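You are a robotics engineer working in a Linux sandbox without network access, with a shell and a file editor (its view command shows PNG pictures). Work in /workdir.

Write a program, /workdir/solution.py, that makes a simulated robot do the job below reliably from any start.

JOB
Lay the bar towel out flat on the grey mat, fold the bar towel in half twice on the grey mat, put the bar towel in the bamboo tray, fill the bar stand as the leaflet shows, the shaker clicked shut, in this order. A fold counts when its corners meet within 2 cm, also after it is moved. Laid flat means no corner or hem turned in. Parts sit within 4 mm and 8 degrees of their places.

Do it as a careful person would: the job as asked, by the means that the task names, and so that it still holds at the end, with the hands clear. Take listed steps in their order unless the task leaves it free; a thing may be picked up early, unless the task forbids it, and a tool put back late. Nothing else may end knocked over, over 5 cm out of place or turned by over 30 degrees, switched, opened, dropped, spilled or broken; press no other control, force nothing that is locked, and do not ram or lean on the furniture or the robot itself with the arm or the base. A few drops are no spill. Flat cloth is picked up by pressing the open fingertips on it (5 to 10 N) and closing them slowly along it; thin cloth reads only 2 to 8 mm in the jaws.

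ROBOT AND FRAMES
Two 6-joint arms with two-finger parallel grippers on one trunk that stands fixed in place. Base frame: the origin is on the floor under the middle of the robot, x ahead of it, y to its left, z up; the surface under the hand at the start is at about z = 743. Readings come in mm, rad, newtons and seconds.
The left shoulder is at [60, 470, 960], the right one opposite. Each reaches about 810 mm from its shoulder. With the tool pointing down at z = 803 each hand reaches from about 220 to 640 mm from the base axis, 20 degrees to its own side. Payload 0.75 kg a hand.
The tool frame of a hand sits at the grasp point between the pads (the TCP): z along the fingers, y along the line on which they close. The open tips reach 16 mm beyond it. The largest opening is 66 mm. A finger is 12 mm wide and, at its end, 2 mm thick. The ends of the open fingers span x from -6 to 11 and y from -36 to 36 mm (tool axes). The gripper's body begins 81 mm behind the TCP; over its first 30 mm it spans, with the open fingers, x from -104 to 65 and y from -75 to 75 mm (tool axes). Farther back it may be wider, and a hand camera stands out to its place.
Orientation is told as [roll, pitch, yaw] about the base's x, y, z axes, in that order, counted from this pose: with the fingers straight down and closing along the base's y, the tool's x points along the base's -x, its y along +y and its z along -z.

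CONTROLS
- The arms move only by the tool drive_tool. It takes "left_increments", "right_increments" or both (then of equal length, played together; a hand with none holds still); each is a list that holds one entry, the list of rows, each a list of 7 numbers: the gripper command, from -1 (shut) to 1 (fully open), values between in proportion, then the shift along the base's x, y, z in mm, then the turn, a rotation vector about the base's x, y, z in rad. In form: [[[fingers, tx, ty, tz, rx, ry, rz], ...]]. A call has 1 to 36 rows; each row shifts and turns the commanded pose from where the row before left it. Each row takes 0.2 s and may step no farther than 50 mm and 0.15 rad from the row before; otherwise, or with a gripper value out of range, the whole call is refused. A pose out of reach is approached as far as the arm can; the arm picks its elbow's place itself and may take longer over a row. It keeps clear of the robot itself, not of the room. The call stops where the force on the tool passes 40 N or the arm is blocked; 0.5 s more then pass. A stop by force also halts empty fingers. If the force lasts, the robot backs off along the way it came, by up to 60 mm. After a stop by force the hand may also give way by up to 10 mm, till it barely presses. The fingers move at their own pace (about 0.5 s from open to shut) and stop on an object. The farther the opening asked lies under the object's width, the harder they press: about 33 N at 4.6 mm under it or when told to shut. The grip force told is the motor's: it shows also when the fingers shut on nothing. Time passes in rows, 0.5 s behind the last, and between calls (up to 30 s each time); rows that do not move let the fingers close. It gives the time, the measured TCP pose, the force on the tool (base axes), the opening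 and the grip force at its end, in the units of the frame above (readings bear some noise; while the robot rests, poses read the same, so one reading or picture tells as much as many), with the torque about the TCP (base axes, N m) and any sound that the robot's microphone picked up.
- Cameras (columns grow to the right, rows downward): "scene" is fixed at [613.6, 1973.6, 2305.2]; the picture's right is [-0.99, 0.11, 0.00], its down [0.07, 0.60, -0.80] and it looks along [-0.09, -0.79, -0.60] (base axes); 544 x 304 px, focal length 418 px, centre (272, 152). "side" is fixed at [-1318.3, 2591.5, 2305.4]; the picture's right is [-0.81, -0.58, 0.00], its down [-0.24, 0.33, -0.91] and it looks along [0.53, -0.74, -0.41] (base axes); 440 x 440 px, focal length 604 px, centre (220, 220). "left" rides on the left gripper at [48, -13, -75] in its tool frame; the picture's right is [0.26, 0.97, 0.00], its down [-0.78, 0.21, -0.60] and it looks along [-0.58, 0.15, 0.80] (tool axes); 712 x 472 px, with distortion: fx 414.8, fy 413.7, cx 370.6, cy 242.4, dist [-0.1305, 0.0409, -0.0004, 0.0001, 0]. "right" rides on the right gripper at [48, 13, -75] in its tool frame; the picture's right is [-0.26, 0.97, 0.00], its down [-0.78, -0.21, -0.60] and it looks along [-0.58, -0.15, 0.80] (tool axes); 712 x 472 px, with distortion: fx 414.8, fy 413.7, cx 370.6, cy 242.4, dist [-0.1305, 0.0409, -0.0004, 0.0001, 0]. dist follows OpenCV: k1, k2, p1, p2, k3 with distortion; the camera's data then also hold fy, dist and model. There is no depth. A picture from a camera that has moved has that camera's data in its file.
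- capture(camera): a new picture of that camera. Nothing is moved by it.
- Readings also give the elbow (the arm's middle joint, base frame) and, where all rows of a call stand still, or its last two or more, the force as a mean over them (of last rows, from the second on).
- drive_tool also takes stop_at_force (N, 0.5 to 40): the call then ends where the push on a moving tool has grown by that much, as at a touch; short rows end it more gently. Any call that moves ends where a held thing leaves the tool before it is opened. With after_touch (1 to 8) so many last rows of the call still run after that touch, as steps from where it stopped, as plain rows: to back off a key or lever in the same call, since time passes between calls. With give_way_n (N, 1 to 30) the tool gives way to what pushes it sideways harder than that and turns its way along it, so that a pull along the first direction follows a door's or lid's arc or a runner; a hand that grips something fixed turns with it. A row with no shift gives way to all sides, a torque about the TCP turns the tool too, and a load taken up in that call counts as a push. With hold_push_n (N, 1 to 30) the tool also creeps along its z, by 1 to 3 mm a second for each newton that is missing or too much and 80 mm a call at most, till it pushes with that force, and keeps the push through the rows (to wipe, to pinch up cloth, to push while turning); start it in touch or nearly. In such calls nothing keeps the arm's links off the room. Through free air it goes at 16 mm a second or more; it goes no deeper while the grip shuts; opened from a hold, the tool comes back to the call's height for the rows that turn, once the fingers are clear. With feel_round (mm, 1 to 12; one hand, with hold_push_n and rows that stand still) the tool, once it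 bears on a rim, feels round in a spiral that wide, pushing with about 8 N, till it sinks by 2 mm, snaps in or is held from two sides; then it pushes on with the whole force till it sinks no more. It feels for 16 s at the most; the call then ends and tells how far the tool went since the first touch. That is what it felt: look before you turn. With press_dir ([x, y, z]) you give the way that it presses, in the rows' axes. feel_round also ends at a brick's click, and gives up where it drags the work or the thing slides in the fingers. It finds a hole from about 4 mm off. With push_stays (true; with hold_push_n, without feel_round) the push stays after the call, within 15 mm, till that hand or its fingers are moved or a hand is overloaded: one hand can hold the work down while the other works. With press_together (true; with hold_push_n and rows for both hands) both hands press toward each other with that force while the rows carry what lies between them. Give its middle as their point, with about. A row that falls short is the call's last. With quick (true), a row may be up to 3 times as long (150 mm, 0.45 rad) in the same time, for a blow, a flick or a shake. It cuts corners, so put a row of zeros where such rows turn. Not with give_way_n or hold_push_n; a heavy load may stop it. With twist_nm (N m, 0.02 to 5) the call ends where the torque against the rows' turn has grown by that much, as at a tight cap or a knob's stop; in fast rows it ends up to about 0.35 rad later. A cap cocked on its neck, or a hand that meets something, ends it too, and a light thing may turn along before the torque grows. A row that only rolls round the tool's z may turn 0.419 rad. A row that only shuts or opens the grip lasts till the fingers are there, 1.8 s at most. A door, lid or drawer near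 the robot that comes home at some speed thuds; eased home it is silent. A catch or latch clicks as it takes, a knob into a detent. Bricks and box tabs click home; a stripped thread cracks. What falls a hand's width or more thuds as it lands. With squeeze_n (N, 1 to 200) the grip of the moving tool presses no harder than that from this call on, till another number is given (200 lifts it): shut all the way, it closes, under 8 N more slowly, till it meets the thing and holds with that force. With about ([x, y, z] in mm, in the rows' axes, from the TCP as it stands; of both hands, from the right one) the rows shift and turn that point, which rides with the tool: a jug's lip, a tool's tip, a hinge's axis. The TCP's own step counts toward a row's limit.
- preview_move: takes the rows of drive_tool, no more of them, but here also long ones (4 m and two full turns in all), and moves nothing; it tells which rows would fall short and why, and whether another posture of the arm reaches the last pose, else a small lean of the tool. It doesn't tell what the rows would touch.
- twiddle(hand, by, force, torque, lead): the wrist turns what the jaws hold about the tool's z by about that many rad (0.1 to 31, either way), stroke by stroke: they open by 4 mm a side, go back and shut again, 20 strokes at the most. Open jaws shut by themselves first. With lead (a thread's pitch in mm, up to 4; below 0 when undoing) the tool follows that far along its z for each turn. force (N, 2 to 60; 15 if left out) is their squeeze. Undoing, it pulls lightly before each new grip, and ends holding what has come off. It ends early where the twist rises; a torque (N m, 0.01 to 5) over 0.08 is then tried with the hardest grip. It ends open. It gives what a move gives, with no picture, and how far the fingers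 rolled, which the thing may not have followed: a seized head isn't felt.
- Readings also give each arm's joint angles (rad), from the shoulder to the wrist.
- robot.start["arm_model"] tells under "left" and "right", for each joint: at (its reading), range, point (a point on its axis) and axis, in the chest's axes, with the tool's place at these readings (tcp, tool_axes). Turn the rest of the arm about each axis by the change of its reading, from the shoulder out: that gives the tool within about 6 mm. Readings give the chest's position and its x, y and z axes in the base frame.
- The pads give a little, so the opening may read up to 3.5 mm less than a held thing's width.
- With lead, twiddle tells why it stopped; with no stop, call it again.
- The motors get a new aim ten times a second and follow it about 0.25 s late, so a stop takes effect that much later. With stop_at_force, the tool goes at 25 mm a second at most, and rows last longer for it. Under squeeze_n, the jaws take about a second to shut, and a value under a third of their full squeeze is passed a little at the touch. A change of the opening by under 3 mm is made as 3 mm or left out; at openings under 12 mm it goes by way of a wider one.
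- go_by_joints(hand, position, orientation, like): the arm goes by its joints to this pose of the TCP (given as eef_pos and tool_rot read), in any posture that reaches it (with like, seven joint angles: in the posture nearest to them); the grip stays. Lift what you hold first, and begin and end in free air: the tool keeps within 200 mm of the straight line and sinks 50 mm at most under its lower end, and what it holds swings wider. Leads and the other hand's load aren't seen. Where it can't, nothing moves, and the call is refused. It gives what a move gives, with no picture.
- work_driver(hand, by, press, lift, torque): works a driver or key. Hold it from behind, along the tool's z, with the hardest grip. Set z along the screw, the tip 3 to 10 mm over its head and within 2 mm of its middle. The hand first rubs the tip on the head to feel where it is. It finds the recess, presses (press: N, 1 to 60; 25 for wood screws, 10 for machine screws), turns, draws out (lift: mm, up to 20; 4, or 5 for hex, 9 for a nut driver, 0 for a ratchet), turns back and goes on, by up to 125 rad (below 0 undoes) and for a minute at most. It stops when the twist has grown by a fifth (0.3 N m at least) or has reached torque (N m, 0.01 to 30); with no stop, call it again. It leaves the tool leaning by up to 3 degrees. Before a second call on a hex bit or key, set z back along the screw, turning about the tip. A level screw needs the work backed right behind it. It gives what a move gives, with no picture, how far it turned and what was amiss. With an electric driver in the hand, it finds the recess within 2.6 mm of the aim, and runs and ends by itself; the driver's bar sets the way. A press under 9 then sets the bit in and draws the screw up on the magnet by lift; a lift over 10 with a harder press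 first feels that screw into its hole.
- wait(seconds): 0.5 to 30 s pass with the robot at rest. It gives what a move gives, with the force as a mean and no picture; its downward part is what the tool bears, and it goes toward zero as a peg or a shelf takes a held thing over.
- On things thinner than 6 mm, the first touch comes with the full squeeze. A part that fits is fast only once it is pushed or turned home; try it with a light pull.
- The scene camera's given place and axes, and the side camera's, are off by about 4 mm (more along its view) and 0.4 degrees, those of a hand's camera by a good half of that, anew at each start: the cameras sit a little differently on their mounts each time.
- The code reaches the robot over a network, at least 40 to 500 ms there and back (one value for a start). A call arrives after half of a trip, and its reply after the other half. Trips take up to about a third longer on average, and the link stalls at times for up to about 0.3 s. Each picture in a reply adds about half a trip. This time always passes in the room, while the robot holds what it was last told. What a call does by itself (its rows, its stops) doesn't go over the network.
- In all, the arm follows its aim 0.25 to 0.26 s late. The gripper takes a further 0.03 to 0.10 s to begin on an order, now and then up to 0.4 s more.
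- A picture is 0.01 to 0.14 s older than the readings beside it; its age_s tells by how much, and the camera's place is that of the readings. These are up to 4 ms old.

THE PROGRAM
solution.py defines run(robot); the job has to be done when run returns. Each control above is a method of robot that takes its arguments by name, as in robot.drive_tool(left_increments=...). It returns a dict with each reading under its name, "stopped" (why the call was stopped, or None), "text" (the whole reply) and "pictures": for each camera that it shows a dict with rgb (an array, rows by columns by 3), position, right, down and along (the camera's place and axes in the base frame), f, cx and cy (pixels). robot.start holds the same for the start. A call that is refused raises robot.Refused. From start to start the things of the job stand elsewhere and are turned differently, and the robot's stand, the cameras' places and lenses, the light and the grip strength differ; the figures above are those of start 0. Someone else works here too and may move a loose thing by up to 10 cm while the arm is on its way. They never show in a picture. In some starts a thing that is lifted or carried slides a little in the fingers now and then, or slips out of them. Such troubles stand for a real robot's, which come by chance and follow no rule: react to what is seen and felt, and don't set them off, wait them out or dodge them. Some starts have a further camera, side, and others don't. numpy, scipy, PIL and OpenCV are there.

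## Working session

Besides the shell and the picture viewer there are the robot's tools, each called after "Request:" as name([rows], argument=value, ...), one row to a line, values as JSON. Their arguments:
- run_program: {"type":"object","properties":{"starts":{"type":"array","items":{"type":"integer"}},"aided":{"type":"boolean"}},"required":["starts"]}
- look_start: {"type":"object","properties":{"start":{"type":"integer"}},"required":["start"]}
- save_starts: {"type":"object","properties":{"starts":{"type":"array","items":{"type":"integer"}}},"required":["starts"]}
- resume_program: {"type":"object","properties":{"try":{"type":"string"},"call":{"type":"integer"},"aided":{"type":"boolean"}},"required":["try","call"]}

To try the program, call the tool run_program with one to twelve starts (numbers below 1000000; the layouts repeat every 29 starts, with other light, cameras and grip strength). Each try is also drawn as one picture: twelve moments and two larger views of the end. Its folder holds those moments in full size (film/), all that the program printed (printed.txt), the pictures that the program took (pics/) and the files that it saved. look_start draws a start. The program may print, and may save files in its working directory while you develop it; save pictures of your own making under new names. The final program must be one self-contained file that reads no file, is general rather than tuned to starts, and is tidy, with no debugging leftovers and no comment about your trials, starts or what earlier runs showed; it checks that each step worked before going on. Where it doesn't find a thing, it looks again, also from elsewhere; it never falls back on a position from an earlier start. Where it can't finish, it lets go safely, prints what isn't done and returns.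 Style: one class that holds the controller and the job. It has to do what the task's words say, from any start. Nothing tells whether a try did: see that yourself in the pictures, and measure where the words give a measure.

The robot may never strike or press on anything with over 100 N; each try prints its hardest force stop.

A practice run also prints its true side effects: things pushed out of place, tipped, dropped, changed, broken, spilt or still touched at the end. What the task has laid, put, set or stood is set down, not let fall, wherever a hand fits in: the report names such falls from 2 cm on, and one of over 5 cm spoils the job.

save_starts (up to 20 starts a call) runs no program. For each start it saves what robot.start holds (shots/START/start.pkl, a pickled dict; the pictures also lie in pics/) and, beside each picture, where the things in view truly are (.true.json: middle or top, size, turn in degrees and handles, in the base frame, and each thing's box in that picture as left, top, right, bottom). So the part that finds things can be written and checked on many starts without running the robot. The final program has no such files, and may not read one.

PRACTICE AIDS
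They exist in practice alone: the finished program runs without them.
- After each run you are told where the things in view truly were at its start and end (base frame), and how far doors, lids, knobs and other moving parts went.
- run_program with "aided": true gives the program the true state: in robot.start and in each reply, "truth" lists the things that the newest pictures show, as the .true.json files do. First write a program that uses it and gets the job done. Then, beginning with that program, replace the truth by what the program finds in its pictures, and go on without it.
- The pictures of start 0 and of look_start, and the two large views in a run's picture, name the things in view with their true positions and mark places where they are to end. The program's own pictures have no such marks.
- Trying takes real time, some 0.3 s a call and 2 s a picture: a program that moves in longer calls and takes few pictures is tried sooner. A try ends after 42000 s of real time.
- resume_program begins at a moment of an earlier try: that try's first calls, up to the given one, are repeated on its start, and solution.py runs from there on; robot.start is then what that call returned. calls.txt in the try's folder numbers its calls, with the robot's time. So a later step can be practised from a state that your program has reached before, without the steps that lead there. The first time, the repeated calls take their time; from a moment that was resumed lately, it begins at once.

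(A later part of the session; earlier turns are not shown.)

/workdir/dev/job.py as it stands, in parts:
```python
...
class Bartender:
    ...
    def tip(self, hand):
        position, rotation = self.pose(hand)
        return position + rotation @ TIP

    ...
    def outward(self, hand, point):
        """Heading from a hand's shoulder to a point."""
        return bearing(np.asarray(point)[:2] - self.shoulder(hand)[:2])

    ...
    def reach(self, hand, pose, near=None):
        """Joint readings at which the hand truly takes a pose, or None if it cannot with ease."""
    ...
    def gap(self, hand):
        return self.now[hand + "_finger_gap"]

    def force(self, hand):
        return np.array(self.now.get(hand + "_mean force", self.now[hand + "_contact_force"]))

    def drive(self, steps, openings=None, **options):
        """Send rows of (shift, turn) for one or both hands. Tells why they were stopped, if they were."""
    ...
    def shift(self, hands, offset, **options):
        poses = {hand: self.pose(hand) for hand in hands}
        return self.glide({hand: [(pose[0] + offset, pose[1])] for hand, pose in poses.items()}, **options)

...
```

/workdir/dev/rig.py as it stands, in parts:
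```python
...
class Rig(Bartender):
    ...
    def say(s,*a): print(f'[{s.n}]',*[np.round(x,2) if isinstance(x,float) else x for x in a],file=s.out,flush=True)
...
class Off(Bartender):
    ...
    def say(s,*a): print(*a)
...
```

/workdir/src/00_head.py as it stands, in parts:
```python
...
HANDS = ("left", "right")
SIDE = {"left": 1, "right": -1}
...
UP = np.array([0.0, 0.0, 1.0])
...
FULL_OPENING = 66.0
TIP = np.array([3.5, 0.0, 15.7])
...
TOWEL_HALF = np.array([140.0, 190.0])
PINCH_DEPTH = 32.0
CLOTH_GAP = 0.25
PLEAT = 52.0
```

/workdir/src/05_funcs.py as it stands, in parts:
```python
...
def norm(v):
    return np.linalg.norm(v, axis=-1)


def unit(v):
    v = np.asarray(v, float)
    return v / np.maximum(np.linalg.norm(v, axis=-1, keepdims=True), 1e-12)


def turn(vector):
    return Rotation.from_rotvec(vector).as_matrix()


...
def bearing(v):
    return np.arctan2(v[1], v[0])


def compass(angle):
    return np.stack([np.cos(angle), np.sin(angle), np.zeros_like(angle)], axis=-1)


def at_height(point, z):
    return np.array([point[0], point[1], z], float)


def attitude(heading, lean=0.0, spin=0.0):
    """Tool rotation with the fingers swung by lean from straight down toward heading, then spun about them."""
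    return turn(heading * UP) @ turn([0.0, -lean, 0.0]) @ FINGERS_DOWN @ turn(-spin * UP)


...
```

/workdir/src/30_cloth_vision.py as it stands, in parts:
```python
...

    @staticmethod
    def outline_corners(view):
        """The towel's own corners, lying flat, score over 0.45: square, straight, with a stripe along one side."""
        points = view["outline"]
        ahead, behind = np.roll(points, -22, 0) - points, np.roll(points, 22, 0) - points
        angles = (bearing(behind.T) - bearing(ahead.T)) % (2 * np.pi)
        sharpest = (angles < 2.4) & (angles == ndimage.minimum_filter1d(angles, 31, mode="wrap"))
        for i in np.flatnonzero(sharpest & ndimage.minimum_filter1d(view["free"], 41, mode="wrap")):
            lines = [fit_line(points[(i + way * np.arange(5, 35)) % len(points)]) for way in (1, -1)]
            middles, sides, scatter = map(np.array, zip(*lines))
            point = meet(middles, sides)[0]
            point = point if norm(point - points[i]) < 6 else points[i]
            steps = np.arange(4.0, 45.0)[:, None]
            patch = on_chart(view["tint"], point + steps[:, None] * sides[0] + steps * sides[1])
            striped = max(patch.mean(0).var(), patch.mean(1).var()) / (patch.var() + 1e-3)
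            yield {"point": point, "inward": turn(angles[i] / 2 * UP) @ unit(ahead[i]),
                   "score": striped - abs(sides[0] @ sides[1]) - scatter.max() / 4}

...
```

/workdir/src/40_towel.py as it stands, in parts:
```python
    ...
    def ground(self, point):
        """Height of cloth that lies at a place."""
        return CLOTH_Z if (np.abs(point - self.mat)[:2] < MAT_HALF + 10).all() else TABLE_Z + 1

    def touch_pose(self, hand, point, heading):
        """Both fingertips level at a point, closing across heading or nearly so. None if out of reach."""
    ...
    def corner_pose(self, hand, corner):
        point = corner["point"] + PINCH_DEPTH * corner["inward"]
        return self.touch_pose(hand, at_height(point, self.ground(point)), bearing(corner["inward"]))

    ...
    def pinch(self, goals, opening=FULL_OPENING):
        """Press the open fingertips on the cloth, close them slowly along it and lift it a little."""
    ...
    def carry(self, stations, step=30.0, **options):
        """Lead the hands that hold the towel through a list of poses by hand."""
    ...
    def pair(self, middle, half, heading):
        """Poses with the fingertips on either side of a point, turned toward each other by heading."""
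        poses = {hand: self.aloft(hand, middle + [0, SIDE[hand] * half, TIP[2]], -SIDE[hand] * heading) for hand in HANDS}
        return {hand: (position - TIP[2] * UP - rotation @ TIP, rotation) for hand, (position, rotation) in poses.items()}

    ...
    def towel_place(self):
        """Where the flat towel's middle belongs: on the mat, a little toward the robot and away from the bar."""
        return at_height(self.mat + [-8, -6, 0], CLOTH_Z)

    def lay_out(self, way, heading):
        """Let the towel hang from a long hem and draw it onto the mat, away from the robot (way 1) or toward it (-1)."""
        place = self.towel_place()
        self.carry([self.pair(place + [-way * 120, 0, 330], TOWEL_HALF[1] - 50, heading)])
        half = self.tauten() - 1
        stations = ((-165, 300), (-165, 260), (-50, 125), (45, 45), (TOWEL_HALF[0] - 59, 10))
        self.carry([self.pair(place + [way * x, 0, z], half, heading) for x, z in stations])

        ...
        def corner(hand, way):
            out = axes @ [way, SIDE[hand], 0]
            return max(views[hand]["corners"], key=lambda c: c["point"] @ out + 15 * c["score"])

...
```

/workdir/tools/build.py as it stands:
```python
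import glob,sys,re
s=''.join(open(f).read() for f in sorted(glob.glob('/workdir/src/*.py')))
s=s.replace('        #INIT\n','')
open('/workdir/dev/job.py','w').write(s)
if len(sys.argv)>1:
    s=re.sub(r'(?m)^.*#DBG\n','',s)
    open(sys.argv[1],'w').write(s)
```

```bash
cd /workdir && cat src/40_towel.py src/90_main.py dev/rig.py dev/ex.py solution.py tools/tw.py
```

```text
    # ------------------------------------------------------------------ handling cloth

    def ground(self, point):
        """Height of cloth that lies at a place."""
        return CLOTH_Z if (np.abs(point - self.mat)[:2] < MAT_HALF + 10).all() else TABLE_Z + 1

    def touch_pose(self, hand, point, heading):
        """Both fingertips level at a point, closing across heading or nearly so. None if out of reach."""
        choices = [(skew, lean, back) for skew in np.linspace(-0.6, 0.6, 7) for lean in np.linspace(0, 0.7, 8)
                   for back in (0, 1)]
        for skew, lean, back in sorted(choices, key=lambda c: abs(c[0]) + 0.7 * c[1] + 0.6 * c[2]):
            rotation = attitude(heading + skew + np.pi * back, lean)
            position = point - rotation @ (TIP + [5.0 * (lean > 0), 0, 0])
            if all(self.reach(hand, (position + rise * UP, rotation)) is not None for rise in (-10, 70)):
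                return position, rotation
        return None

    def aloft(self, hand, point, heading=None):
        """A pose at a point in the air, leaning no more than it takes to get there."""
        point = np.asarray(point, float)
        for lean in np.arange(0.0, 1.3, 0.05):
            rotation = attitude(self.outward(hand, point) if heading is None else heading, lean)
            if self.reach(hand, (point + 15 * unit(point - self.shoulder(hand)), rotation)) is not None:
                break
        return point, rotation

    def corner_pose(self, hand, corner):
        point = corner["point"] + PINCH_DEPTH * corner["inward"]
        return self.touch_pose(hand, at_height(point, self.ground(point)), bearing(corner["inward"]))

    def check_hold(self, hands):
        for hand in hands:
            if self.gap(hand) < CLOTH_GAP:
                raise Trouble(f"the towel is not in the {hand} hand")

    def pinch(self, goals, opening=FULL_OPENING):
        """Press the open fingertips on the cloth, close them slowly along it and lift it a little."""
        if any(pose is None for pose in goals.values()):
            raise Trouble("the towel is out of reach")
        self.opening.update({hand: opening for hand in goals})
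        self.swing({hand: (position + 70 * UP, rotation) for hand, (position, rotation) in goals.items()})
        for rise in (14, 4):
            self.glide({hand: [(position + rise * UP, rotation)] for hand, (position, rotation) in goals.items()}, 30)
        ramp = np.r_[[opening] * 4, np.arange(opening - 10, 2, -10), 0, 0]
        if self.drive({hand: np.zeros((len(ramp), 6)) for hand in goals}, {hand: ramp for hand in goals},
                      hold_push_n=6, press_dir=[0, 0, -1]):
            self.set_fingers(goals, 0, 3)
        self.shift(goals, 25 * UP, step=15)
        self.say('pinch', {h: self.gap(h) for h in goals})  #DBG
        self.check_hold(goals)

    def carry(self, stations, step=30.0, **options):
        """Lead the hands that hold the towel through a list of poses by hand."""
        for _ in range(2):
            stopped = self.glide({hand: [poses[hand] for poses in stations] for hand in stations[0]}, step, **options)
            self.check_hold(stations[0])
            if not stopped:
                return
            hand = next(iter(stations[0]))
            stations = stations[np.argmin([norm(poses[hand][0] - self.pose(hand)[0]) for poses in stations]):]
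        raise Trouble("the hands were stopped while they carried the towel")

    def let_go(self, hands):
        self.set_fingers(hands, FULL_OPENING, 3)
        self.shift(hands, 60 * UP)

    # ------------------------------------------------------------------ spreading the towel

    def take_any_corner(self, view):
        """Pick the towel up where its outline looks most like one of its corners. Tells the hand."""
        hands = HANDS if view["middle"][1] > self.mat[1] + 120 else HANDS[::-1]
        middle = {"point": view["middle"], "inward": compass(self.outward(hands[0], view["middle"]))}
        for corner in sorted(view["corners"], key=lambda c: self.dice.uniform(0, 0.2) - c["score"]) + [middle]:
            for hand in hands:
                pose = self.corner_pose(hand, corner)
                if pose is not None:
                    self.say('take', hand, corner)  #DBG
                    self.swing({OTHER[hand]: self.resting_pose(OTHER[hand])})
                    self.pinch({hand: pose})
                    return hand
        raise Trouble("the towel is out of reach")

    def trail(self, hand):
        """Let the towel hang from one hand, then draw it over the mat so that its far end lies stretched out."""
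        x, first = self.mat[0] - 60, -SIDE[hand] * 90
        last = self.mat[1] + 180 if hand == "left" else 0.4 * self.mat[1] - 280
        low = max(840, 1130 - 0.8 * abs(last - first))
        self.swing({OTHER[hand]: self.resting_pose(OTHER[hand])})
        position = self.pose(hand)[0]
        self.swing({hand: self.aloft(hand, [min(position[0], 540), position[1], 1130])})
        self.check_hold([hand])
        self.carry([{hand: self.aloft(hand, [x, first, 1190])}], 45)
        self.carry([{hand: self.aloft(hand, point)} for point in np.linspace([x, first, 1150], [x, last, low], 3)])

    def hold_diagonal(self, holder):
        """Pass the towel from hand to hand by its far end until they hold opposite corners.

        Tells the hand whose long hem will then hang on the robot's side.
        """
        for _ in range(4):
            self.trail(holder)
            hand, held = OTHER[holder], self.tip(holder)
            view = self.see_towel(self.look_at(hand, at_height(held + [0, SIDE[hand] * 290, 0], CLOTH_Z), -SIDE[hand] * 1.4))
            if not view["corners"]:
                raise Trouble("the towel's far end is not to be seen")
            end = max(view["corners"], key=lambda c: SIDE[hand] * c["point"][1] + 25 * c["score"])
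            along = self.stripe_direction(view, end["point"], 180)
            self.say('end', end, 'len', norm(end["point"] - held), 'stripes', along); self.tw()  #DBG
            self.pinch({hand: self.corner_pose(hand, end)})
            if norm(end["point"] - held) > 1.5 * norm(TOWEL_HALF):
                return holder if along[0] * along[1] * SIDE[holder] > 0 else hand
            middle = (held + self.tip(hand)) / 2
            self.carry([{holder: self.aloft(holder, at_height(middle + [0, SIDE[holder] * 120, 0], 800)),
                         hand: self.aloft(hand, at_height(middle + [0, SIDE[hand] * 160, 0], 820))}])
            self.let_go([holder])
            holder = hand
        raise Trouble("no two opposite corners of the towel were found")

    def pair(self, middle, half, heading):
        """Poses with the fingertips on either side of a point, turned toward each other by heading."""
        poses = {hand: self.aloft(hand, middle + [0, SIDE[hand] * half, TIP[2]], -SIDE[hand] * heading) for hand in HANDS}
        return {hand: (position - TIP[2] * UP - rotation @ TIP, rotation) for hand, (position, rotation) in poses.items()}

    def tauten(self):
        """Pull gently until the cloth between the hands is straight. Tells half of their distance."""
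        for hand in HANDS * 2:
            before = self.tip(hand)
            self.drive({hand: np.zeros((6, 6))}, hold_push_n=1.5, press_dir=[0, SIDE[hand], 0])
            self.say('taut', hand, self.tip(hand) - before, self.force('left'), self.force('right'), norm(self.tip("left") - self.tip("right")), self.gap('left'), self.gap('right'))  #DBG
            self.check_hold(HANDS)
            if norm(self.tip(hand) - before) < 12:
                break
        return norm(self.tip("left") - self.tip("right")) / 2

    def hold_long_hem(self, keeper):
        """Lay the towel down doubled along its diagonal; one hand then changes over to the upper flap's corner."""
        self.carry([self.pair(self.mat + [20, -40, 310], 175, 1.5)])
        half = self.tauten() - 2
        wipes = ((80, 240), (-40, 120), (-130, 110), (-130, 290), (-120, 240), (40, 60), (110, 16))
        self.carry([self.pair(self.mat + [x, -40, z], half, 1.5) for x, z in wipes])
        hand = OTHER[keeper]
        self.let_go([hand])
        expected = at_height(self.tip(keeper) + [-200, SIDE[hand] * 270, 0], CLOTH_Z)
        view = self.see_towel(self.look_at(hand, expected + [50, 0, 0], -SIDE[hand] * 1.3, 400))
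        near = [c for c in view["corners"] if norm(c["point"] - expected) < 85]
        self.say('flap', keeper, expected, near); self.tw(); self.mark('W')  #DBG
        if not near:
            raise Trouble("the corner of the towel's upper flap is hidden")
        corner = max(near, key=lambda c: c["score"] - norm(c["point"] - expected) / 100)
        self.pinch({hand: self.corner_pose(hand, corner)})

    def towel_place(self):
        """Where the flat towel's middle belongs: on the mat, a little toward the robot and away from the bar."""
        return at_height(self.mat + [-8, -6, 0], CLOTH_Z)

    def lay_out(self, way, heading):
        """Let the towel hang from a long hem and draw it onto the mat, away from the robot (way 1) or toward it (-1)."""
        place = self.towel_place()
        self.carry([self.pair(place + [-way * 120, 0, 330], TOWEL_HALF[1] - 50, heading)])
        half = self.tauten() - 1
        stations = ((-165, 300), (-165, 260), (-50, 125), (45, 45), (TOWEL_HALF[0] - 59, 10))
        self.carry([self.pair(place + [way * x, 0, z], half, heading) for x, z in stations])

    def lay_again(self, views, axes):
        """Take the better long hem by two pleats that open without a trace, and lay the towel anew."""
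        def corner(hand, way):
            out = axes @ [way, SIDE[hand], 0]
            return max(views[hand]["corners"], key=lambda c: c["point"] @ out + 15 * c["score"])

        way = max((1, -1), key=lambda way: sum(corner(hand, way)["score"] for hand in HANDS))
        goals = {}
        for hand in HANDS:
            found = corner(hand, way)
            self.say('again', hand, way, found)  #DBG
            skew = bearing(axes[:, 0])
            if found["score"] > 0.3:
                skew = wrap(bearing(found["inward"]) - bearing([-way, -SIDE[hand]]))
            point = found["point"] - turn(skew * UP) @ [way * 34, SIDE[hand] * 13, 0]
            goals[hand] = self.touch_pose(hand, point, skew - SIDE[hand] * np.pi / 2)
        self.pinch(goals, PLEAT)
        self.lay_out(way, np.pi / 2)
        ramp = np.r_[[0] * 5, np.linspace(0, PLEAT, 7)[1:], PLEAT]
        rows = np.outer(np.diff(ramp, prepend=0), [way / 2, 0, 0, 0, 0, 0])
        self.drive(dict.fromkeys(HANDS, rows), dict.fromkeys(HANDS, ramp), hold_push_n=4, press_dir=[0, 0, -1])
        self.shift(HANDS, 60 * UP)

    # ------------------------------------------------------------------ folding

    def fold_lengthwise(self, middle, axes):
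        """Lift the flat towel by both ends of its middle line, so that its halves fall together, and lay it down."""
        half = TOWEL_HALF[1] - 16
        self.pinch({hand: self.touch_pose(hand, middle + SIDE[hand] * half * axes[:, 1], bearing(-SIDE[hand] * axes[:, 1]))
                    for hand in HANDS}, PLEAT)
        place = self.towel_place()
        self.carry([self.pair(place + [20, 0, 170], half - 3, np.pi / 2)])
        half = self.tauten()
        self.carry([self.pair(place + [x, 0, z], half, np.pi / 2) for x, z in ((50, 130), (-20, 60), (-80, 20), (-110, 6))], 20)
        self.let_go(HANDS)

    def drape(self, start, end, length, heading):
        """Lift the towel by its fold with the right hand, and lay it down from start to end."""
        held = self.tip("right")
        way = unit(end - start)
        points = (at_height(held, CLOTH_Z + length + 40), start + (length + 40) * UP, start + (length - 15) * UP,
                  (start + end) / 2 + 0.33 * length * UP, end - 25 * way + 18 * UP, end + 8 * UP)
        self.carry([{"right": self.aloft("right", point + TIP[2] * UP, heading)} for point in points], 20)
        self.let_go(["right"])

    def fold_across(self, middle, axes):
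        self.swing({"left": self.resting_pose("left")})
        self.pinch({"right": self.touch_pose("right", middle + UP, bearing(axes[:, 0]))}, FULL_OPENING)
        place = at_height(self.mat + [-70, 0, 0], CLOTH_Z)
        self.drape(place + [0, 35, 0], place + [0, -160, 0], TOWEL_HALF[1], 0.0)


def run(robot):
    Bartender(robot).work()
import os
os.environ['OMP_NUM_THREADS']='1'; os.environ['OPENBLAS_NUM_THREADS']='1'
import sys,pickle,time,traceback,re,glob
from job import *
cv2.setNumThreads(1)
np.set_printoptions(precision=1,suppress=True,linewidth=220)
class Tap:
    def __init__(s,robot,rig): s._r=robot; s._g=rig; s.start=robot.start; s.Refused=robot.Refused
    def __getattr__(s,n):
        def f(**k):
            t=time.time(); o=getattr(s._r,n)(**k); g=s._g; g.n+=1
            if o.get('truth'): g.truth.update({x['name']:x for x in o['truth']})
            if n!='capture' and 'time' in o:
                hs=[h for h in HANDS if h+'_increments' in k]
                snd=[l for l in o['text'].split('\n') if re.search('sound|heard|click|thud|short|felt|feel',l)]
                print(g.n,n,{a:b for a,b in k.items() if 'incr' not in a},'t',o['time'],'real',round(time.time()-t),*[(h[0],len(k[h+'_increments'][0]),o[h+'_eef_pos'],o[h+'_contact_force'],o[h+'_finger_gap']) for h in hs],o['stopped'] or '',snd or '',file=g.calls,flush=True)
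            return o
        return f
class Rig(Bartender):
    def __init__(s,robot,state=None):
        s.n=0; s.truth={x['name']:x for x in robot.start.get('truth',[])}
        s.out=open('out.txt','w'); s.calls=open('moves.txt','w'); os.makedirs('v',exist_ok=True)
        s.start_no=int(re.search(r'start(\d+)',os.getcwd()).group(1))
        if state:
            s.__dict__.update(pickle.load(open(state,'rb'))); s.robot=Tap(robot,s); s.now=robot.start if 'left_eef_pos' in robot.start else s.now
        else: super().__init__(Tap(robot,s))
    def say(s,*a): print(f'[{s.n}]',*[np.round(x,2) if isinstance(x,float) else x for x in a],file=s.out,flush=True)
    def state(s): return {k:v for k,v in s.__dict__.items() if k not in('robot','out','calls')}
    def mark(s,name):
        pickle.dump(s.state(),open(f'state_{s.n}_{name}.pkl','wb')); s.say('MARK',name,'t',s.now.get('time'))
    def look(s,hand):
        v=super().look(hand); w={k:x for k,x in v.items() if k!='rgb'}; w['png']=cv2.imencode('.jpg',v['rgb'][...,::-1],[1,97,cv2.IMWRITE_JPEG_SAMPLING_FACTOR,cv2.IMWRITE_JPEG_SAMPLING_FACTOR_444])[1]; w['truth']=dict(s.truth)
        pickle.dump(w,open(f'v/{s.n:04d}_{hand}.pkl','wb')); v['n']=s.n; return v
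    def corners(s): return np.array(s.truth['bar towel']['own_corners'])
    def tw(s):
        t=s.truth.get('bar towel')
        if t: s.say('   TRUE',np.array(t['own_corners']).astype(int).tolist(),t['lies_open'],t['top_z'],{k:v for k,v in t.items() if k not in('name','centre','corners','own_corners','lies_open','top_z','box')} or '')
def loadv(f):
    v=pickle.load(open(f,'rb')); v['rgb']=cv2.imdecode(v['png'],1)[...,::-1].copy(); v['file']=f; v['n']=int(os.path.basename(f)[:4]); return v
class Off(Bartender):
    def __init__(s,f):
        if os.path.isdir(f): f=sorted(glob.glob(f+'/state_*.pkl'),key=os.path.getmtime)[-1]
        s.__dict__.update(pickle.load(open(f,'rb')))
    def say(s,*a): print(*a)
    def tw(s): pass
    def mark(s,n): pass
from rig import *
def go(main,state=None):
    def run(robot):
        b=Rig(robot,state(robot) if callable(state) else state)
        try: main(b)
        except Exception: b.say(traceback.format_exc()[-700:])
        b.mark('end')
    return run
def st(run,name):
    def f(robot):
        s=int(re.search(r'start(\d+)',os.getcwd()).group(1))
        return sorted(glob.glob(f'/workdir/runs/{run}_start{s}/state_*_{name}.pkl'))[-1]
    return f
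def overview(b,hands=HANDS):
    g={}
    for h in hands:
        R=attitude(-SIDE[h]*1.57,0.0)
        p=b.mat+[-70,SIDE[h]*310,340]
        while b.reach(h,(p,R)) is None: p=p+[0,SIDE[h]*8,-3]
        g[h]=(p,R)
    b.opening={h:66 for h in HANDS}
    b.swing(g)
    vs=[b.see_towel(b.look(h)) for h in hands]; b.tw(); return vs
def tc(b): return b.corners()+b.mat-b.truth['grey mat']['top']
def down(b,h,p,heading=None):
    heading=b.outward(h,p) if heading is None else heading
    q,R=b.touch_pose(h,at_height(p,744),heading)
    b.swing({h:(q+60*UP,R)}); b.glide({h:[(q+4*UP,R)]},25)
def hold(b,h,p,n=14):
    b.opening[h]=40; down(b,h,p); b.drive({h:np.zeros((4,6))},hold_push_n=n,press_dir=[0,0,-1],push_stays=True)
def wipe(b,h,p,q,n=2,w=0):
    b.opening[h]=w; down(b,h,p); b.drive({h:np.zeros((3,6))},hold_push_n=n,press_dir=[0,0,-1])
    e,R=b.touch_pose(h,at_height(q,b.tip(h)[2]),b.outward(h,q))
    b.glide({h:[(e,R)]},15,hold_push_n=n,press_dir=[0,0,-1]); b.say('wiped',b.tip(h)-q,b.force(h)); b.shift([h],50*UP)
def spread(b,hands,w,n=4):
    ramp=np.r_[[0]*4,np.arange(8,w,8),w,w]
    b.drive({h:np.zeros((len(ramp),6)) for h in hands},{h:ramp for h in hands},hold_push_n=n,press_dir=[0,0,-1])
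def closeups(b,idx):
    cs=tc(b)
    for h,i in idx: b.look_at(h,cs[i],b.outward(h,cs[i]),200)
def runno(): return int(re.search(r'runs/(\d+)',os.getcwd()).group(1))
import sys; sys.path.insert(0,'/workdir/dev')
from ex import *
def main(b):
    b.calibrate()
    b.swing({h:b.resting_pose(h) for h in HANDS}); b.mark('cal')
    b.hold_long_hem(b.hold_diagonal(b.take_any_corner(b.find_towel())))
    b.lay_out(-1,0.8); b.let_go(HANDS)
    def sv(n):
        views,pts=b.survey_mat(); m,a,s=rectangle(pts); b.say('RECT',m-b.mat,bearing(a[:,0]),s,len(pts)/280/380); b.mark(n); return views,m,a
    views,m,a=sv('laid')
    for k in range(2):
        b.lay_again(views,a); views,m,a=sv('flat')
        if b.truth['bar towel']['lies_open']>0.96: break
    b.fold_lengthwise(m,a); views,m,a=sv('f1')
    b.fold_across(m,a); views,m,a=sv('f2')
run=go(main)
# tw.py RUNGLOB from to [cols width]
import sys; sys.path[:0]=['/workdir/dev','/workdir/tools']
from rig import *; from mont import mont
def px(p): return tuple(np.round((np.asarray(p)-CHART_ORIGIN)[1::-1]).astype(int).tolist())
def draw(b,v,half=(200,260)):
    im=chart(v,v['rgb'],CLOTH_Z).astype(np.uint8)[...,::-1].copy()
    if v['middle'] is None: return None
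    for p in v['outline'][::4]: cv2.circle(im,px(p),0,(0,255,0),1)
    for c in v['corners']: cv2.line(im,px(c['point']),px(c['point']-20*c['inward']),(0,0,255) if c.get('real',1)>0.5 else (255,128,0),2)
    if 'bar towel' in v.get('truth',{}):
        off=b.mat-v['truth']['grey mat']['top']
        for p in v['truth']['bar towel']['own_corners']:
            p=np.array(p)+off; q=on_level(v,project(v,p),CLOTH_Z)[0]; cv2.circle(im,px(q),4,(0,255,255) if p[2]<750 else (255,255,0),1)
    c=px(v['middle']); im=cv2.copyMakeBorder(im,300,300,300,300,0)
    return im[c[1]+300-half[0]:c[1]+300+half[0],c[0]+300-half[1]:c[0]+300+half[1]][::-1,::-1]
def views(g,a,z):
    for d in sorted(glob.glob('/workdir/runs/'+g)):
        if not glob.glob(d+'/state_*'): continue
        b=Off(d)
        for f in sorted(glob.glob(d+'/v/*.pkl')):
            if a<=int(os.path.basename(f)[:4])<=z:
                v=loadv(f)
                if v['gap']>60: yield b,v
if __name__=='__main__':
    ims=[];L=[]
    for b,v in views(sys.argv[1],int(sys.argv[2]),int(sys.argv[3])):
        if v['axes'][2,2]>-0.5: continue
        t=time.time(); b.see_towel(v); t=time.time()-t; im=draw(b,v)
        if im is not None: ims.append(im); L.append(v['file'].split('start')[1][:-4])
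    print(len(ims),t)
    mont(ims,'/workdir/view/a.jpg',int(sys.argv[4]) if len(sys.argv)>4 else 5,int(sys.argv[5]) if len(sys.argv)>5 else 360,L)
```

```bash
cd /workdir && python3 tools/tw.py '018_start*' 85 200 6 320; grep -h -E "taut|RECT|TRUE" runs/018_start*/out.txt | cut -c1-160 | tail -n 80
```

```text
18 0.1639115810394287
[70]    TRUE [[395, -15, 746], [461, 98, 746], [386, -142, 744], [385, -298, 847]] 0.47 847.0 
[77] taut left [0.9 6.2 5.3] [ 5.2 -3.4  1. ] [-5.9 -3.4 -3.4] 362.3 2.4 2.4
[83]    TRUE [[404, 8, 749], [578, 138, 762], [401, -162, 757], [565, -269, 788]] 0.46 790.0 
[90] taut left [-0.2  2.6  4.6] [ 4.3 -6.9  0. ] [ 1.9  4.5 -1.2] 270.95 2.4 2.4
[96]    TRUE [[330, 141, 744], [559, 121, 744], [571, -199, 744], [340, -171, 749]] 0.71 780.0 
[96] RECT [15.1 13.5  1. ] 0.05 [225.4 318.5] 0.65
[103] taut left [-0.9  1.3  4.1] [ 2.8 -5.7 -0. ] [ 0.7  2.3 -2.5] 284.49 2.4 2.8
[70]    TRUE [[354, -68, 744], [444, 64, 753], [345, -161, 744], [331, -322, 845]] 0.33 845.0 
[77] taut left [0.1 5.4 4.6] [ 5.  -5.   1.3] [-4.9 -2.1 -3.3] 358.13 13.0 3.8
[82]    TRUE [[332, -34, 747], [544, 90, 756], [328, -208, 744], [514, -309, 782]] 0.52 782.0 
[89] taut left [  0.7   3.8 -10.3] [ 2.7 -3.6  0.8] [-7.1 -3.1 -5. ] 288.41 2.8 3.8
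[95]    TRUE [[279, 74, 756], [528, 95, 744], [527, -254, 748], [297, -241, 745]] 0.78 773.0 
[95] RECT [21.4 11.7  1. ] 0.07 [240.3 329.1] 0.74
[70]    TRUE [[374, 15, 745], [475, 110, 746], [441, -131, 744], [377, -284, 842]] 0.4 842.0 
[77] taut left [0.6 6.2 6.2] [ 5.8 -4.2  1.9] [-7.1 -4.2 -4.2] 362.11 2.4 2.9
[82]    TRUE [[395, 60, 757], [576, 184, 744], [384, -104, 746], [573, -225, 784]] 0.52 784.0 
[89] taut left [ 2.1  5.4 -6.2] [ 4.5 -3.2  1.8] [ 0.8  0.6 -2.3] 287.92 2.7 2.7
[95]    TRUE [[334, 186, 764], [576, 188, 744], [533, -142, 747], [338, -136, 751]] 0.76 776.0 
[95] RECT [12.9  8.3  1. ] 0.02 [243.6 316. ] 0.71
[102] taut left [ 2.7  5.1 -0.4] [ 0.7 -2.6  0.8] [-8.7  0.3 -2.9] 281.88 3.1 2.6
[108]    TRUE [[373, 185, 744], [554, 162, 744], [562, -159, 744], [366, -144, 744]] 0.74 778.0 
[108] RECT [ 19.2 -11.6   1. ] -0.04 [234.2 325.8] 0.69
[115] taut left [-0.8  2.   5.4] [ 1.6 -1.8 -0.7] [ 0.3 -0.1 -3.3] 285.93 1.9 2.4
[70]    TRUE [[362, 9, 744], [408, 119, 746], [329, -93, 746], [339, -278, 846]] 0.42 846.0 
[77] taut left [ 1.7  4.  -5. ] [-0.1 -0.3  0.2] [-5.5 -4.2 -3.6] 359.33 2.5 2.5
[82]    TRUE [[325, 51, 744], [522, 191, 763], [331, -108, 744], [520, -212, 788]] 0.5 788.0 
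[89] taut left [ 2.8  6.1 -8.9] [ 1.6 -1.6  1.3] [-6.9 -5.1 -4.8] 288.61 1.9 2.5
[95]    TRUE [[290, 161, 758], [520, 214, 747], [523, -148, 746], [307, -145, 751]] 0.68 790.0 
[95] RECT [25.1 -3.   1. ] 0.0 [223.3 308.4] 0.63
[102] taut left [ 2.5  5.3 -3.2] [-0.2 -2.   0.2] [-8.  -1.5 -3.9] 281.36 3.1 3.1
[108]    TRUE [[275, 186, 744], [520, 185, 744], [539, -145, 747], [278, -130, 744]] 0.75 770.0 
[108] RECT [14.6 -0.   1. ] -0.0 [235.2 328. ] 0.68
[115] taut left [ 2.3  4.9 -2.7] [-1.  -0.4 -0. ] [-7.8 -2.6 -4. ] 287.57 3.4 2.5
[121]    TRUE [[288, 175, 744], [518, 169, 744], [530, -153, 747], [317, -143, 744]] 0.71 774.0 
[121] RECT [22.7 -7.5  1. ] 0.02 [227.5 329.8] 0.66
[70]    TRUE [[356, -10, 744], [402, 105, 747], [349, -133, 751], [334, -299, 846]] 0.43 846.0 
[77] taut left [ 2.   4.  -7.8] [ 0.3 -0.9  0.6] [-4.6 -2.6 -2.7] 359.41 2.6 2.6
[82]    TRUE [[326, 7, 752], [530, 134, 761], [336, -144, 752], [517, -257, 791]] 0.43 791.0 
[89] taut left [ 1.8  4.3 -6.1] [ 0.5 -1.6  0.2] [-4.5 -2.  -3.7] 286.89 3.8 2.6
[95]    TRUE [[292, 139, 748], [485, 126, 750], [533, -185, 744], [291, -172, 762]] 0.74 770.0 
[95] RECT [ 28.3 -12.6   1. ] 0.0 [247.9 308.3] 0.71
[70]    TRUE [[423, -19, 744], [495, 81, 755], [395, -180, 744], [384, -298, 847]] 0.34 847.0 
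[77] taut left [-0.4  6.2  5.8] [ 5.3 -4.1  1.4] [-7.4 -3.9 -4.4] 362.12 3.2 2.2
[83]    TRUE [[392, 25, 744], [607, 138, 753], [393, -142, 744], [571, -263, 787]] 0.51 787.0 
[90] taut left [ 1.3  5.1 -7.7] [ 3.  -3.3  1.4] [ 1.2  1.7 -2.2] 284.52 2.6 2.2
[96]    TRUE [[324, 115, 750], [577, 149, 749], [556, -200, 748], [352, -181, 767]] 0.68 777.0 
[96] RECT [17.9 -4.5  1. ] 0.0 [218.8 315.6] 0.62
```

View /workdir/view/a.jpg

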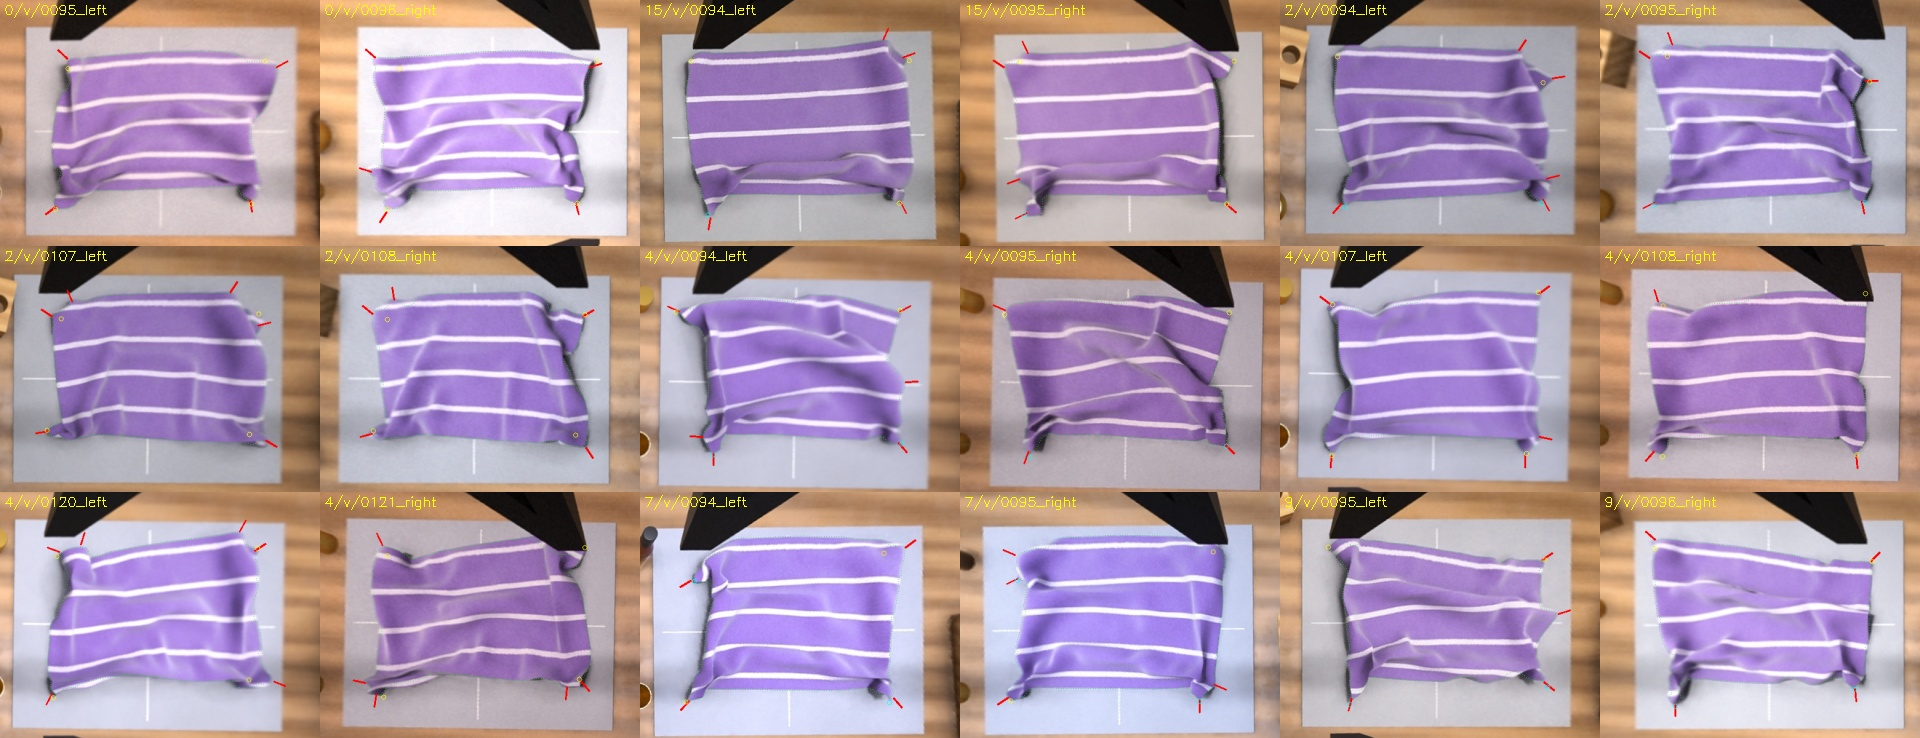

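```bash
cd /workdir && python3 tools/tw.py '018_start*' 60 84 6 320; grep -h -E "take|end |flap" runs/018_start*/out.txt | sed 's/array//g; s/np.float64//g' | cut -c1-200 | grep -v MARK
```

```text
12 0.14239239692687988
[58] take right {'point': ([ 607.6, -490.1,  744. ]), 'inward': ([0.3, 0.9, 0. ]), 'score': (0.7350269715208825)}
[70] end {'point': ([463.,  98., 744.]), 'inward': ([-0.4, -0.9,  0. ]), 'score': (0.6632697825991343)} len 397.27 stripes [-0.5  0.9  0. ]
[83] flap right [370.   21.6 744. ] [{'point': ([403.6,  -3.2, 744. ]), 'inward': ([ 0.8, -0.6,  0. ]), 'score': (-0.5383328354732588)}]
[58] take right {'point': ([ 513.8, -570.8,  744. ]), 'inward': ([0.4, 0.9, 0. ]), 'score': (0.6352354274938341)}
[70] end {'point': ([446. ,  66.7, 744. ]), 'inward': ([-0.4, -0.9,  0. ]), 'score': (-0.7646643074451807)} len 393.98 stripes [-0.4  0.9  0. ]
[82] flap right [314.3 -15.8 744. ] [{'point': ([329.5, -28.3, 744. ]), 'inward': ([ 1. , -0.2,  0. ]), 'score': (0.7710021103556077)}]
[58] take right {'point': ([ 560.3, -359.4,  744. ]), 'inward': ([0.6, 0.8, 0. ]), 'score': (0.6876507094735028)}
[70] end {'point': ([479. , 104.1, 744. ]), 'inward': ([-0.3, -0.9,  0. ]), 'score': (0.2575465489624208)} len 389.05 stripes [-0.4  0.9  0. ]
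[82] flap right [373.1  70.1 744. ] [{'point': ([400.9,  54.1, 744. ]), 'inward': ([ 1. , -0.3,  0. ]), 'score': (0.5526415557269454)}]
[58] take right {'point': ([ 490.5, -472.4,  744. ]), 'inward': ([0.4, 0.9, 0. ]), 'score': (0.6688369247379644)}
[70] end {'point': ([407.5, 111.8, 744. ]), 'inward': ([-0.5, -0.9,  0. ]), 'score': (0.47570848398901366)} len 397.47 stripes [-0.5  0.9  0. ]
[82] flap right [315.3  67.4 744. ] [{'point': ([321.8,  42.5, 744. ]), 'inward': ([ 0.9, -0.4,  0. ]), 'score': (0.560944658507749)}]
[58] take right {'point': ([ 537.4, -445.4,  744. ]), 'inward': ([0.5, 0.8, 0. ]), 'score': (0.6125012100219333)}
[70] end {'point': ([402.6, 106.7, 744. ]), 'inward': ([-0.3, -0.9,  0. ]), 'score': (0.696142317930846)} len 406.0 stripes [-0.5  0.9  0. ]
[82] flap right [317.3  27.4 744. ] [{'point': ([327.1,   5. , 744. ]), 'inward': ([ 0.9, -0.3,  0. ]), 'score': (0.8193833691139409)}]
[58] take right {'point': ([ 583. , -516.8,  744. ]), 'inward': ([0.5, 0.9, 0. ]), 'score': (0.6471510564522621)}
[70] end {'point': ([507.7,  77. , 744. ]), 'inward': ([-0.5, -0.8,  0. ]), 'score': (-0.061661255421860364)} len 386.36 stripes [-0.4  0.9  0. ]
[83] flap right [381.   21.7 744. ] [{'point': ([405.2,  21.4, 744. ]), 'inward': ([ 0.9, -0.5,  0. ]), 'score': (0.7206663094624043)}]
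```

View /workdir/view/a.jpg

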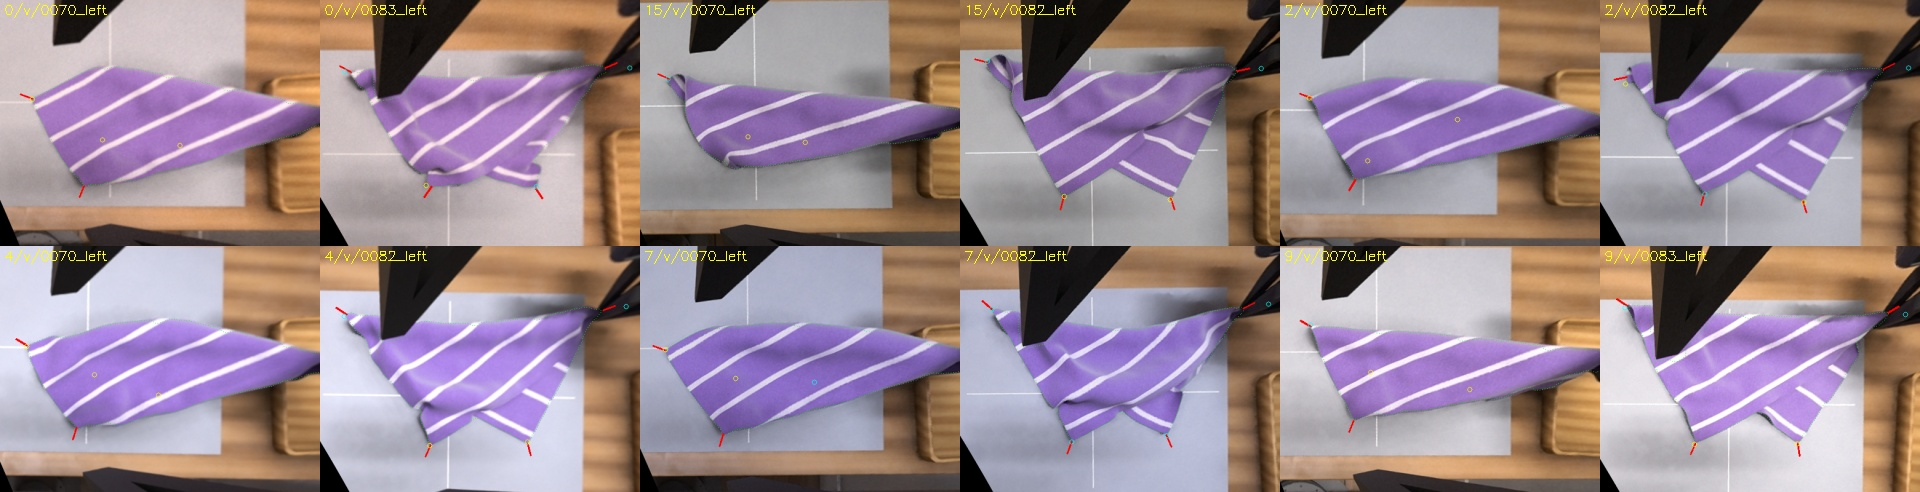

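```bash
cd /workdir
python3 - <<'E'
import re
p='src/30_cloth_vision.py'; s=open(p).read()
old=s[s.index('            striped = max(patch'):s.index('    @staticmethod\n    def stripe_direction')]
new='''            striped = np.array([patch.mean(0).var(), patch.mean(1).var()]) / (patch.var() + 1e-3)
            yield {"point": point, "inward": turn(angles[i] / 2 * UP) @ unit(ahead[i]),
                   "long": sides[striped.argmax()], "short": sides[striped.argmin()],
                   "score": striped.max() - abs(sides[0] @ sides[1]) - scatter.max() / 4}

'''
open(p,'w').write(s.replace(old,new))
p='src/00_head.py'; s=open(p).read()
s=s.replace('PINCH_DEPTH = 32.0','PINCH_DEPTH = 30.0\nFLAT_CORNER = 0.4\nHEM_INSET = 13.0')
open(p,'w').write(s)
p='src/40_towel.py'; s=open(p).read()
def rep(a,b,new):
    global s
    s=s[:s.index(a)]+new+s[s.index(b):]
rep('    def corner_pose','    def check_hold','''    def corner_pose(self, hand, corner):
        """Where to pinch a corner: a flat one by a pleat along its long hem, any other across its tip."""
        if corner["score"] > FLAT_CORNER:
            way, point = corner["long"], corner["point"] + HEM_INSET * corner["long"] + (PLEAT / 2 + 7) * corner["short"]
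        else:
            way, point = corner["inward"], corner["point"] + PINCH_DEPTH * corner["inward"]
        return self.touch_pose(hand, at_height(point, self.ground(point)), bearing(way))

''')
s=s.replace('def pinch(self, goals, opening=FULL_OPENING)','def pinch(self, goals, opening=PLEAT)')
s=s.replace('''compass(self.outward(hands[0], view["middle"]))}''','''compass(self.outward(hands[0], view["middle"])), "score": -1}''')
rep('    def pair','    def hold_long_hem','''    def pair(self, middle, half):
        """Poses that face each other with the fingertips on either side of a point, tipped forward as far as need be."""
        poses = {}
        for hand in HANDS:
            for tilt in np.arange(0.0, 1.5, 0.05):
                rotation = turn([0.0, -tilt, 0.0]) @ attitude(-SIDE[hand] * np.pi / 2, 0.2)
                poses[hand] = middle + [0, SIDE[hand] * half, 0] - rotation @ TIP, rotation
                if self.reach(hand, (poses[hand][0] + [10, 0, 10], rotation)) is not None:
                    break
        return poses

    def span(self):
        return norm(self.tip("left") - self.tip("right"))

    def tauten(self, middle):
        """Part the hands in small steps until the cloth between them holds them back. Tells half of their distance."""
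        for _ in range(9):
            before = self.span()
            self.carry([self.pair(middle, before / 2 + 6)])
            pull = (self.force("right") - self.force("left"))[1] / 2
            self.say('taut', self.span(), self.span() - before, pull, self.force('left'), self.force('right'), self.gap('left'), self.gap('right'))  #DBG
            if self.span() - before < 6 or pull > 12:
                break
        return self.span() / 2

''')
s=s.replace('''        self.carry([self.pair(self.mat + [20, -40, 310], 175, 1.5)])
        half = self.tauten() - 2
        wipes = ((80, 240), (-40, 120), (-130, 110), (-130, 290), (-120, 240), (40, 60), (110, 16))
        self.carry([self.pair(self.mat + [x, -40, z], half, 1.5) for x, z in wipes])''','''        wipes = ((20, 310), (80, 240), (-40, 120), (-130, 110), (-160, 280), (-160, 230), (10, 70), (110, 16))
        self.carry([self.pair(self.mat + [x, -30, z], 182) for x, z in wipes])''')
rep('    def lay_out','    def lay_again','''    def lay_out(self, way):
        """Let the towel hang from a long hem and draw it onto the mat, away from the robot (way 1) or toward it (-1)."""
        place = self.towel_place()
        self.carry([self.pair(place + [-way * 60, 0, 300], TOWEL_HALF[1] - 40)])
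        half = self.tauten(place + [-way * 60, 0, 300])
        stations = ((-165, 280), (-165, 225), (-60, 120), (30, 45))
        end = place + [way * (TOWEL_HALF[0] - PLEAT - 7), 0, 5]
        self.carry([self.pair(place + [way * x, 0, z], half) for x, z in stations]
                   + [{hand: self.touch_pose(hand, end + [0, SIDE[hand] * half, 0], -SIDE[hand] * np.pi / 2) for hand in HANDS}])
        self.say('down', self.span(), self.force('left'), self.force('right'))  #DBG
        ramp = np.r_[[0] * 5, np.linspace(0, PLEAT, 7)[1:], PLEAT]
        rows = np.outer(np.diff(ramp, prepend=0), [way / 2, 0, 0, 0, 0, 0])
        self.drive(dict.fromkeys(HANDS, rows), dict.fromkeys(HANDS, ramp), hold_push_n=4, press_dir=[0, 0, -1])
        self.shift(HANDS, 50 * UP)

''')
rep('        self.pinch(goals, PLEAT)\n        self.lay_out','    # ------------------------------------------------------------------ folding','''        self.pinch(goals)
        self.lay_out(way)

''')
open(p,'w').write(s)
E
python3 tools/build.py
cat > /tmp/t.py <<'E'
import sys; sys.path.insert(0,'/workdir/dev')
from rig import *
b=Off('/workdir/runs/018_start0')
np.set_printoptions(precision=2)
for mat in ([456,-80],[406,20]):
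    b.mat=at_height(mat,743); print(mat)
    last={h:None for h in HANDS}
    seq=[(b.mat+[x,-30,z],182) for x,z in ((20, 310), (80, 240), (-40, 120), (-130, 110), (-160, 280), (10, 70), (110, 16))]+[(b.towel_place()+[x,0,z],h) for x,z,h in ((60,300,150),(165,280,170),(60,120,170),(-165,280,170))]
    for m,half in seq:
        P=b.pair(m,half); print(m,*[(b.reach(h,P[h])) for h in HANDS])
E
python3 /tmp/t.py
```

```text
[456, -80]
[ 476. -110. 1053.] [ 0.78  0.58  0.73 -0.03  1.5  -0.83] [ 0.32  0.27  1.19  0.19  1.61 -1.17]
[ 536. -110.  983.] [ 0.71  0.72  0.73 -0.04  1.32 -0.89] [ 0.28  0.49  1.08  0.19  1.5  -1.23]
[ 416. -110.  863.] [ 0.77  0.62  1.28  0.19  1.13 -0.86] [ 0.37  0.24  1.91  0.23  0.93 -1.27]
[ 326. -110.  853.] [ 0.92  0.44  1.61  0.18  0.95 -0.74] [ 0.48  0.03  2.24  0.25  0.79 -1.2 ]
[ 296. -110. 1023.] [ 0.97  0.24  1.33  0.14  1.42 -0.61] [ 0.53 -0.28  1.95  0.18  1.37 -1.  ]
[ 466. -110.  813.] [ 0.71  0.82  1.09  0.2   1.14 -0.93] [ 0.33  0.46  1.75  0.25  0.88 -1.33]
[ 566. -110.  759.] [ 0.65  1.07  0.79  0.04  0.98 -0.95] [ 0.27  0.83  1.26  0.23  1.01 -1.36]
[ 508.  -86. 1044.] [ 0.78  0.6   0.77 -0.14  1.34 -0.83] [ 0.41  0.48  0.89  0.19  1.68 -1.07]
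[ 613.  -86. 1024.] [ 0.68  0.74  0.68 -0.26  1.08 -0.91] [ 0.34  0.63  0.75  0.09  1.41 -1.19]
[508. -86. 864.] [ 0.64  0.88  0.79  0.19  1.38 -0.96] [ 0.37  0.52  1.44  0.21  1.11 -1.22]
[ 283.  -86. 1024.] [ 0.98  0.18  1.41  0.14  1.4  -0.61] [ 0.66 -0.25  1.92  0.16  1.34 -0.87]
[406, 20]
[ 426.  -10. 1053.] [ 0.6   0.33  1.11  0.2   1.61 -0.96] [ 0.58  0.27  1.2   0.17  1.56 -0.92]
[486. -10. 983.] [ 0.53  0.52  1.04  0.2   1.5  -1.05] [ 0.51  0.46  1.14  0.18  1.44 -1.01]
[366. -10. 863.] [ 0.68  0.3   1.81  0.23  0.94 -1.  ] [ 0.66  0.25  1.88  0.2   0.88 -0.96]
[276. -10. 853.] [ 0.86  0.14  2.09  0.22  0.79 -0.84] [ 0.84  0.09  2.16  0.2   0.74 -0.8 ]
[ 246.  -10. 1023.] [ 0.93 -0.13  1.79  0.15  1.34 -0.67] [ 0.91 -0.19  1.86  0.13  1.3  -0.62]
[416. -10. 813.] [ 0.61  0.5   1.68  0.25  0.88 -1.1 ] [ 0.59  0.45  1.75  0.23  0.83 -1.06]
[516. -10. 759.] [ 0.5   0.84  1.23  0.24  1.   -1.19] [ 0.48  0.8   1.32  0.22  0.93 -1.15]
[ 458.   14. 1044.] [ 0.57  0.45  0.94  0.2   1.66 -0.98] [ 0.64  0.52  0.84  0.16  1.66 -0.84]
[ 563.   14. 1024.] [ 0.48  0.61  0.77  0.09  1.47 -1.11] [ 0.56  0.62  0.76  0.02  1.39 -0.98]
[458.  14. 864.] [ 0.54  0.5   1.48  0.23  1.09 -1.12] [ 0.6   0.53  1.42  0.19  1.07 -0.98]
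[ 233.   14. 1024.] [ 0.94 -0.18  1.85  0.15  1.34 -0.66] [ 1.01 -0.12  1.78  0.11  1.3  -0.52]
```

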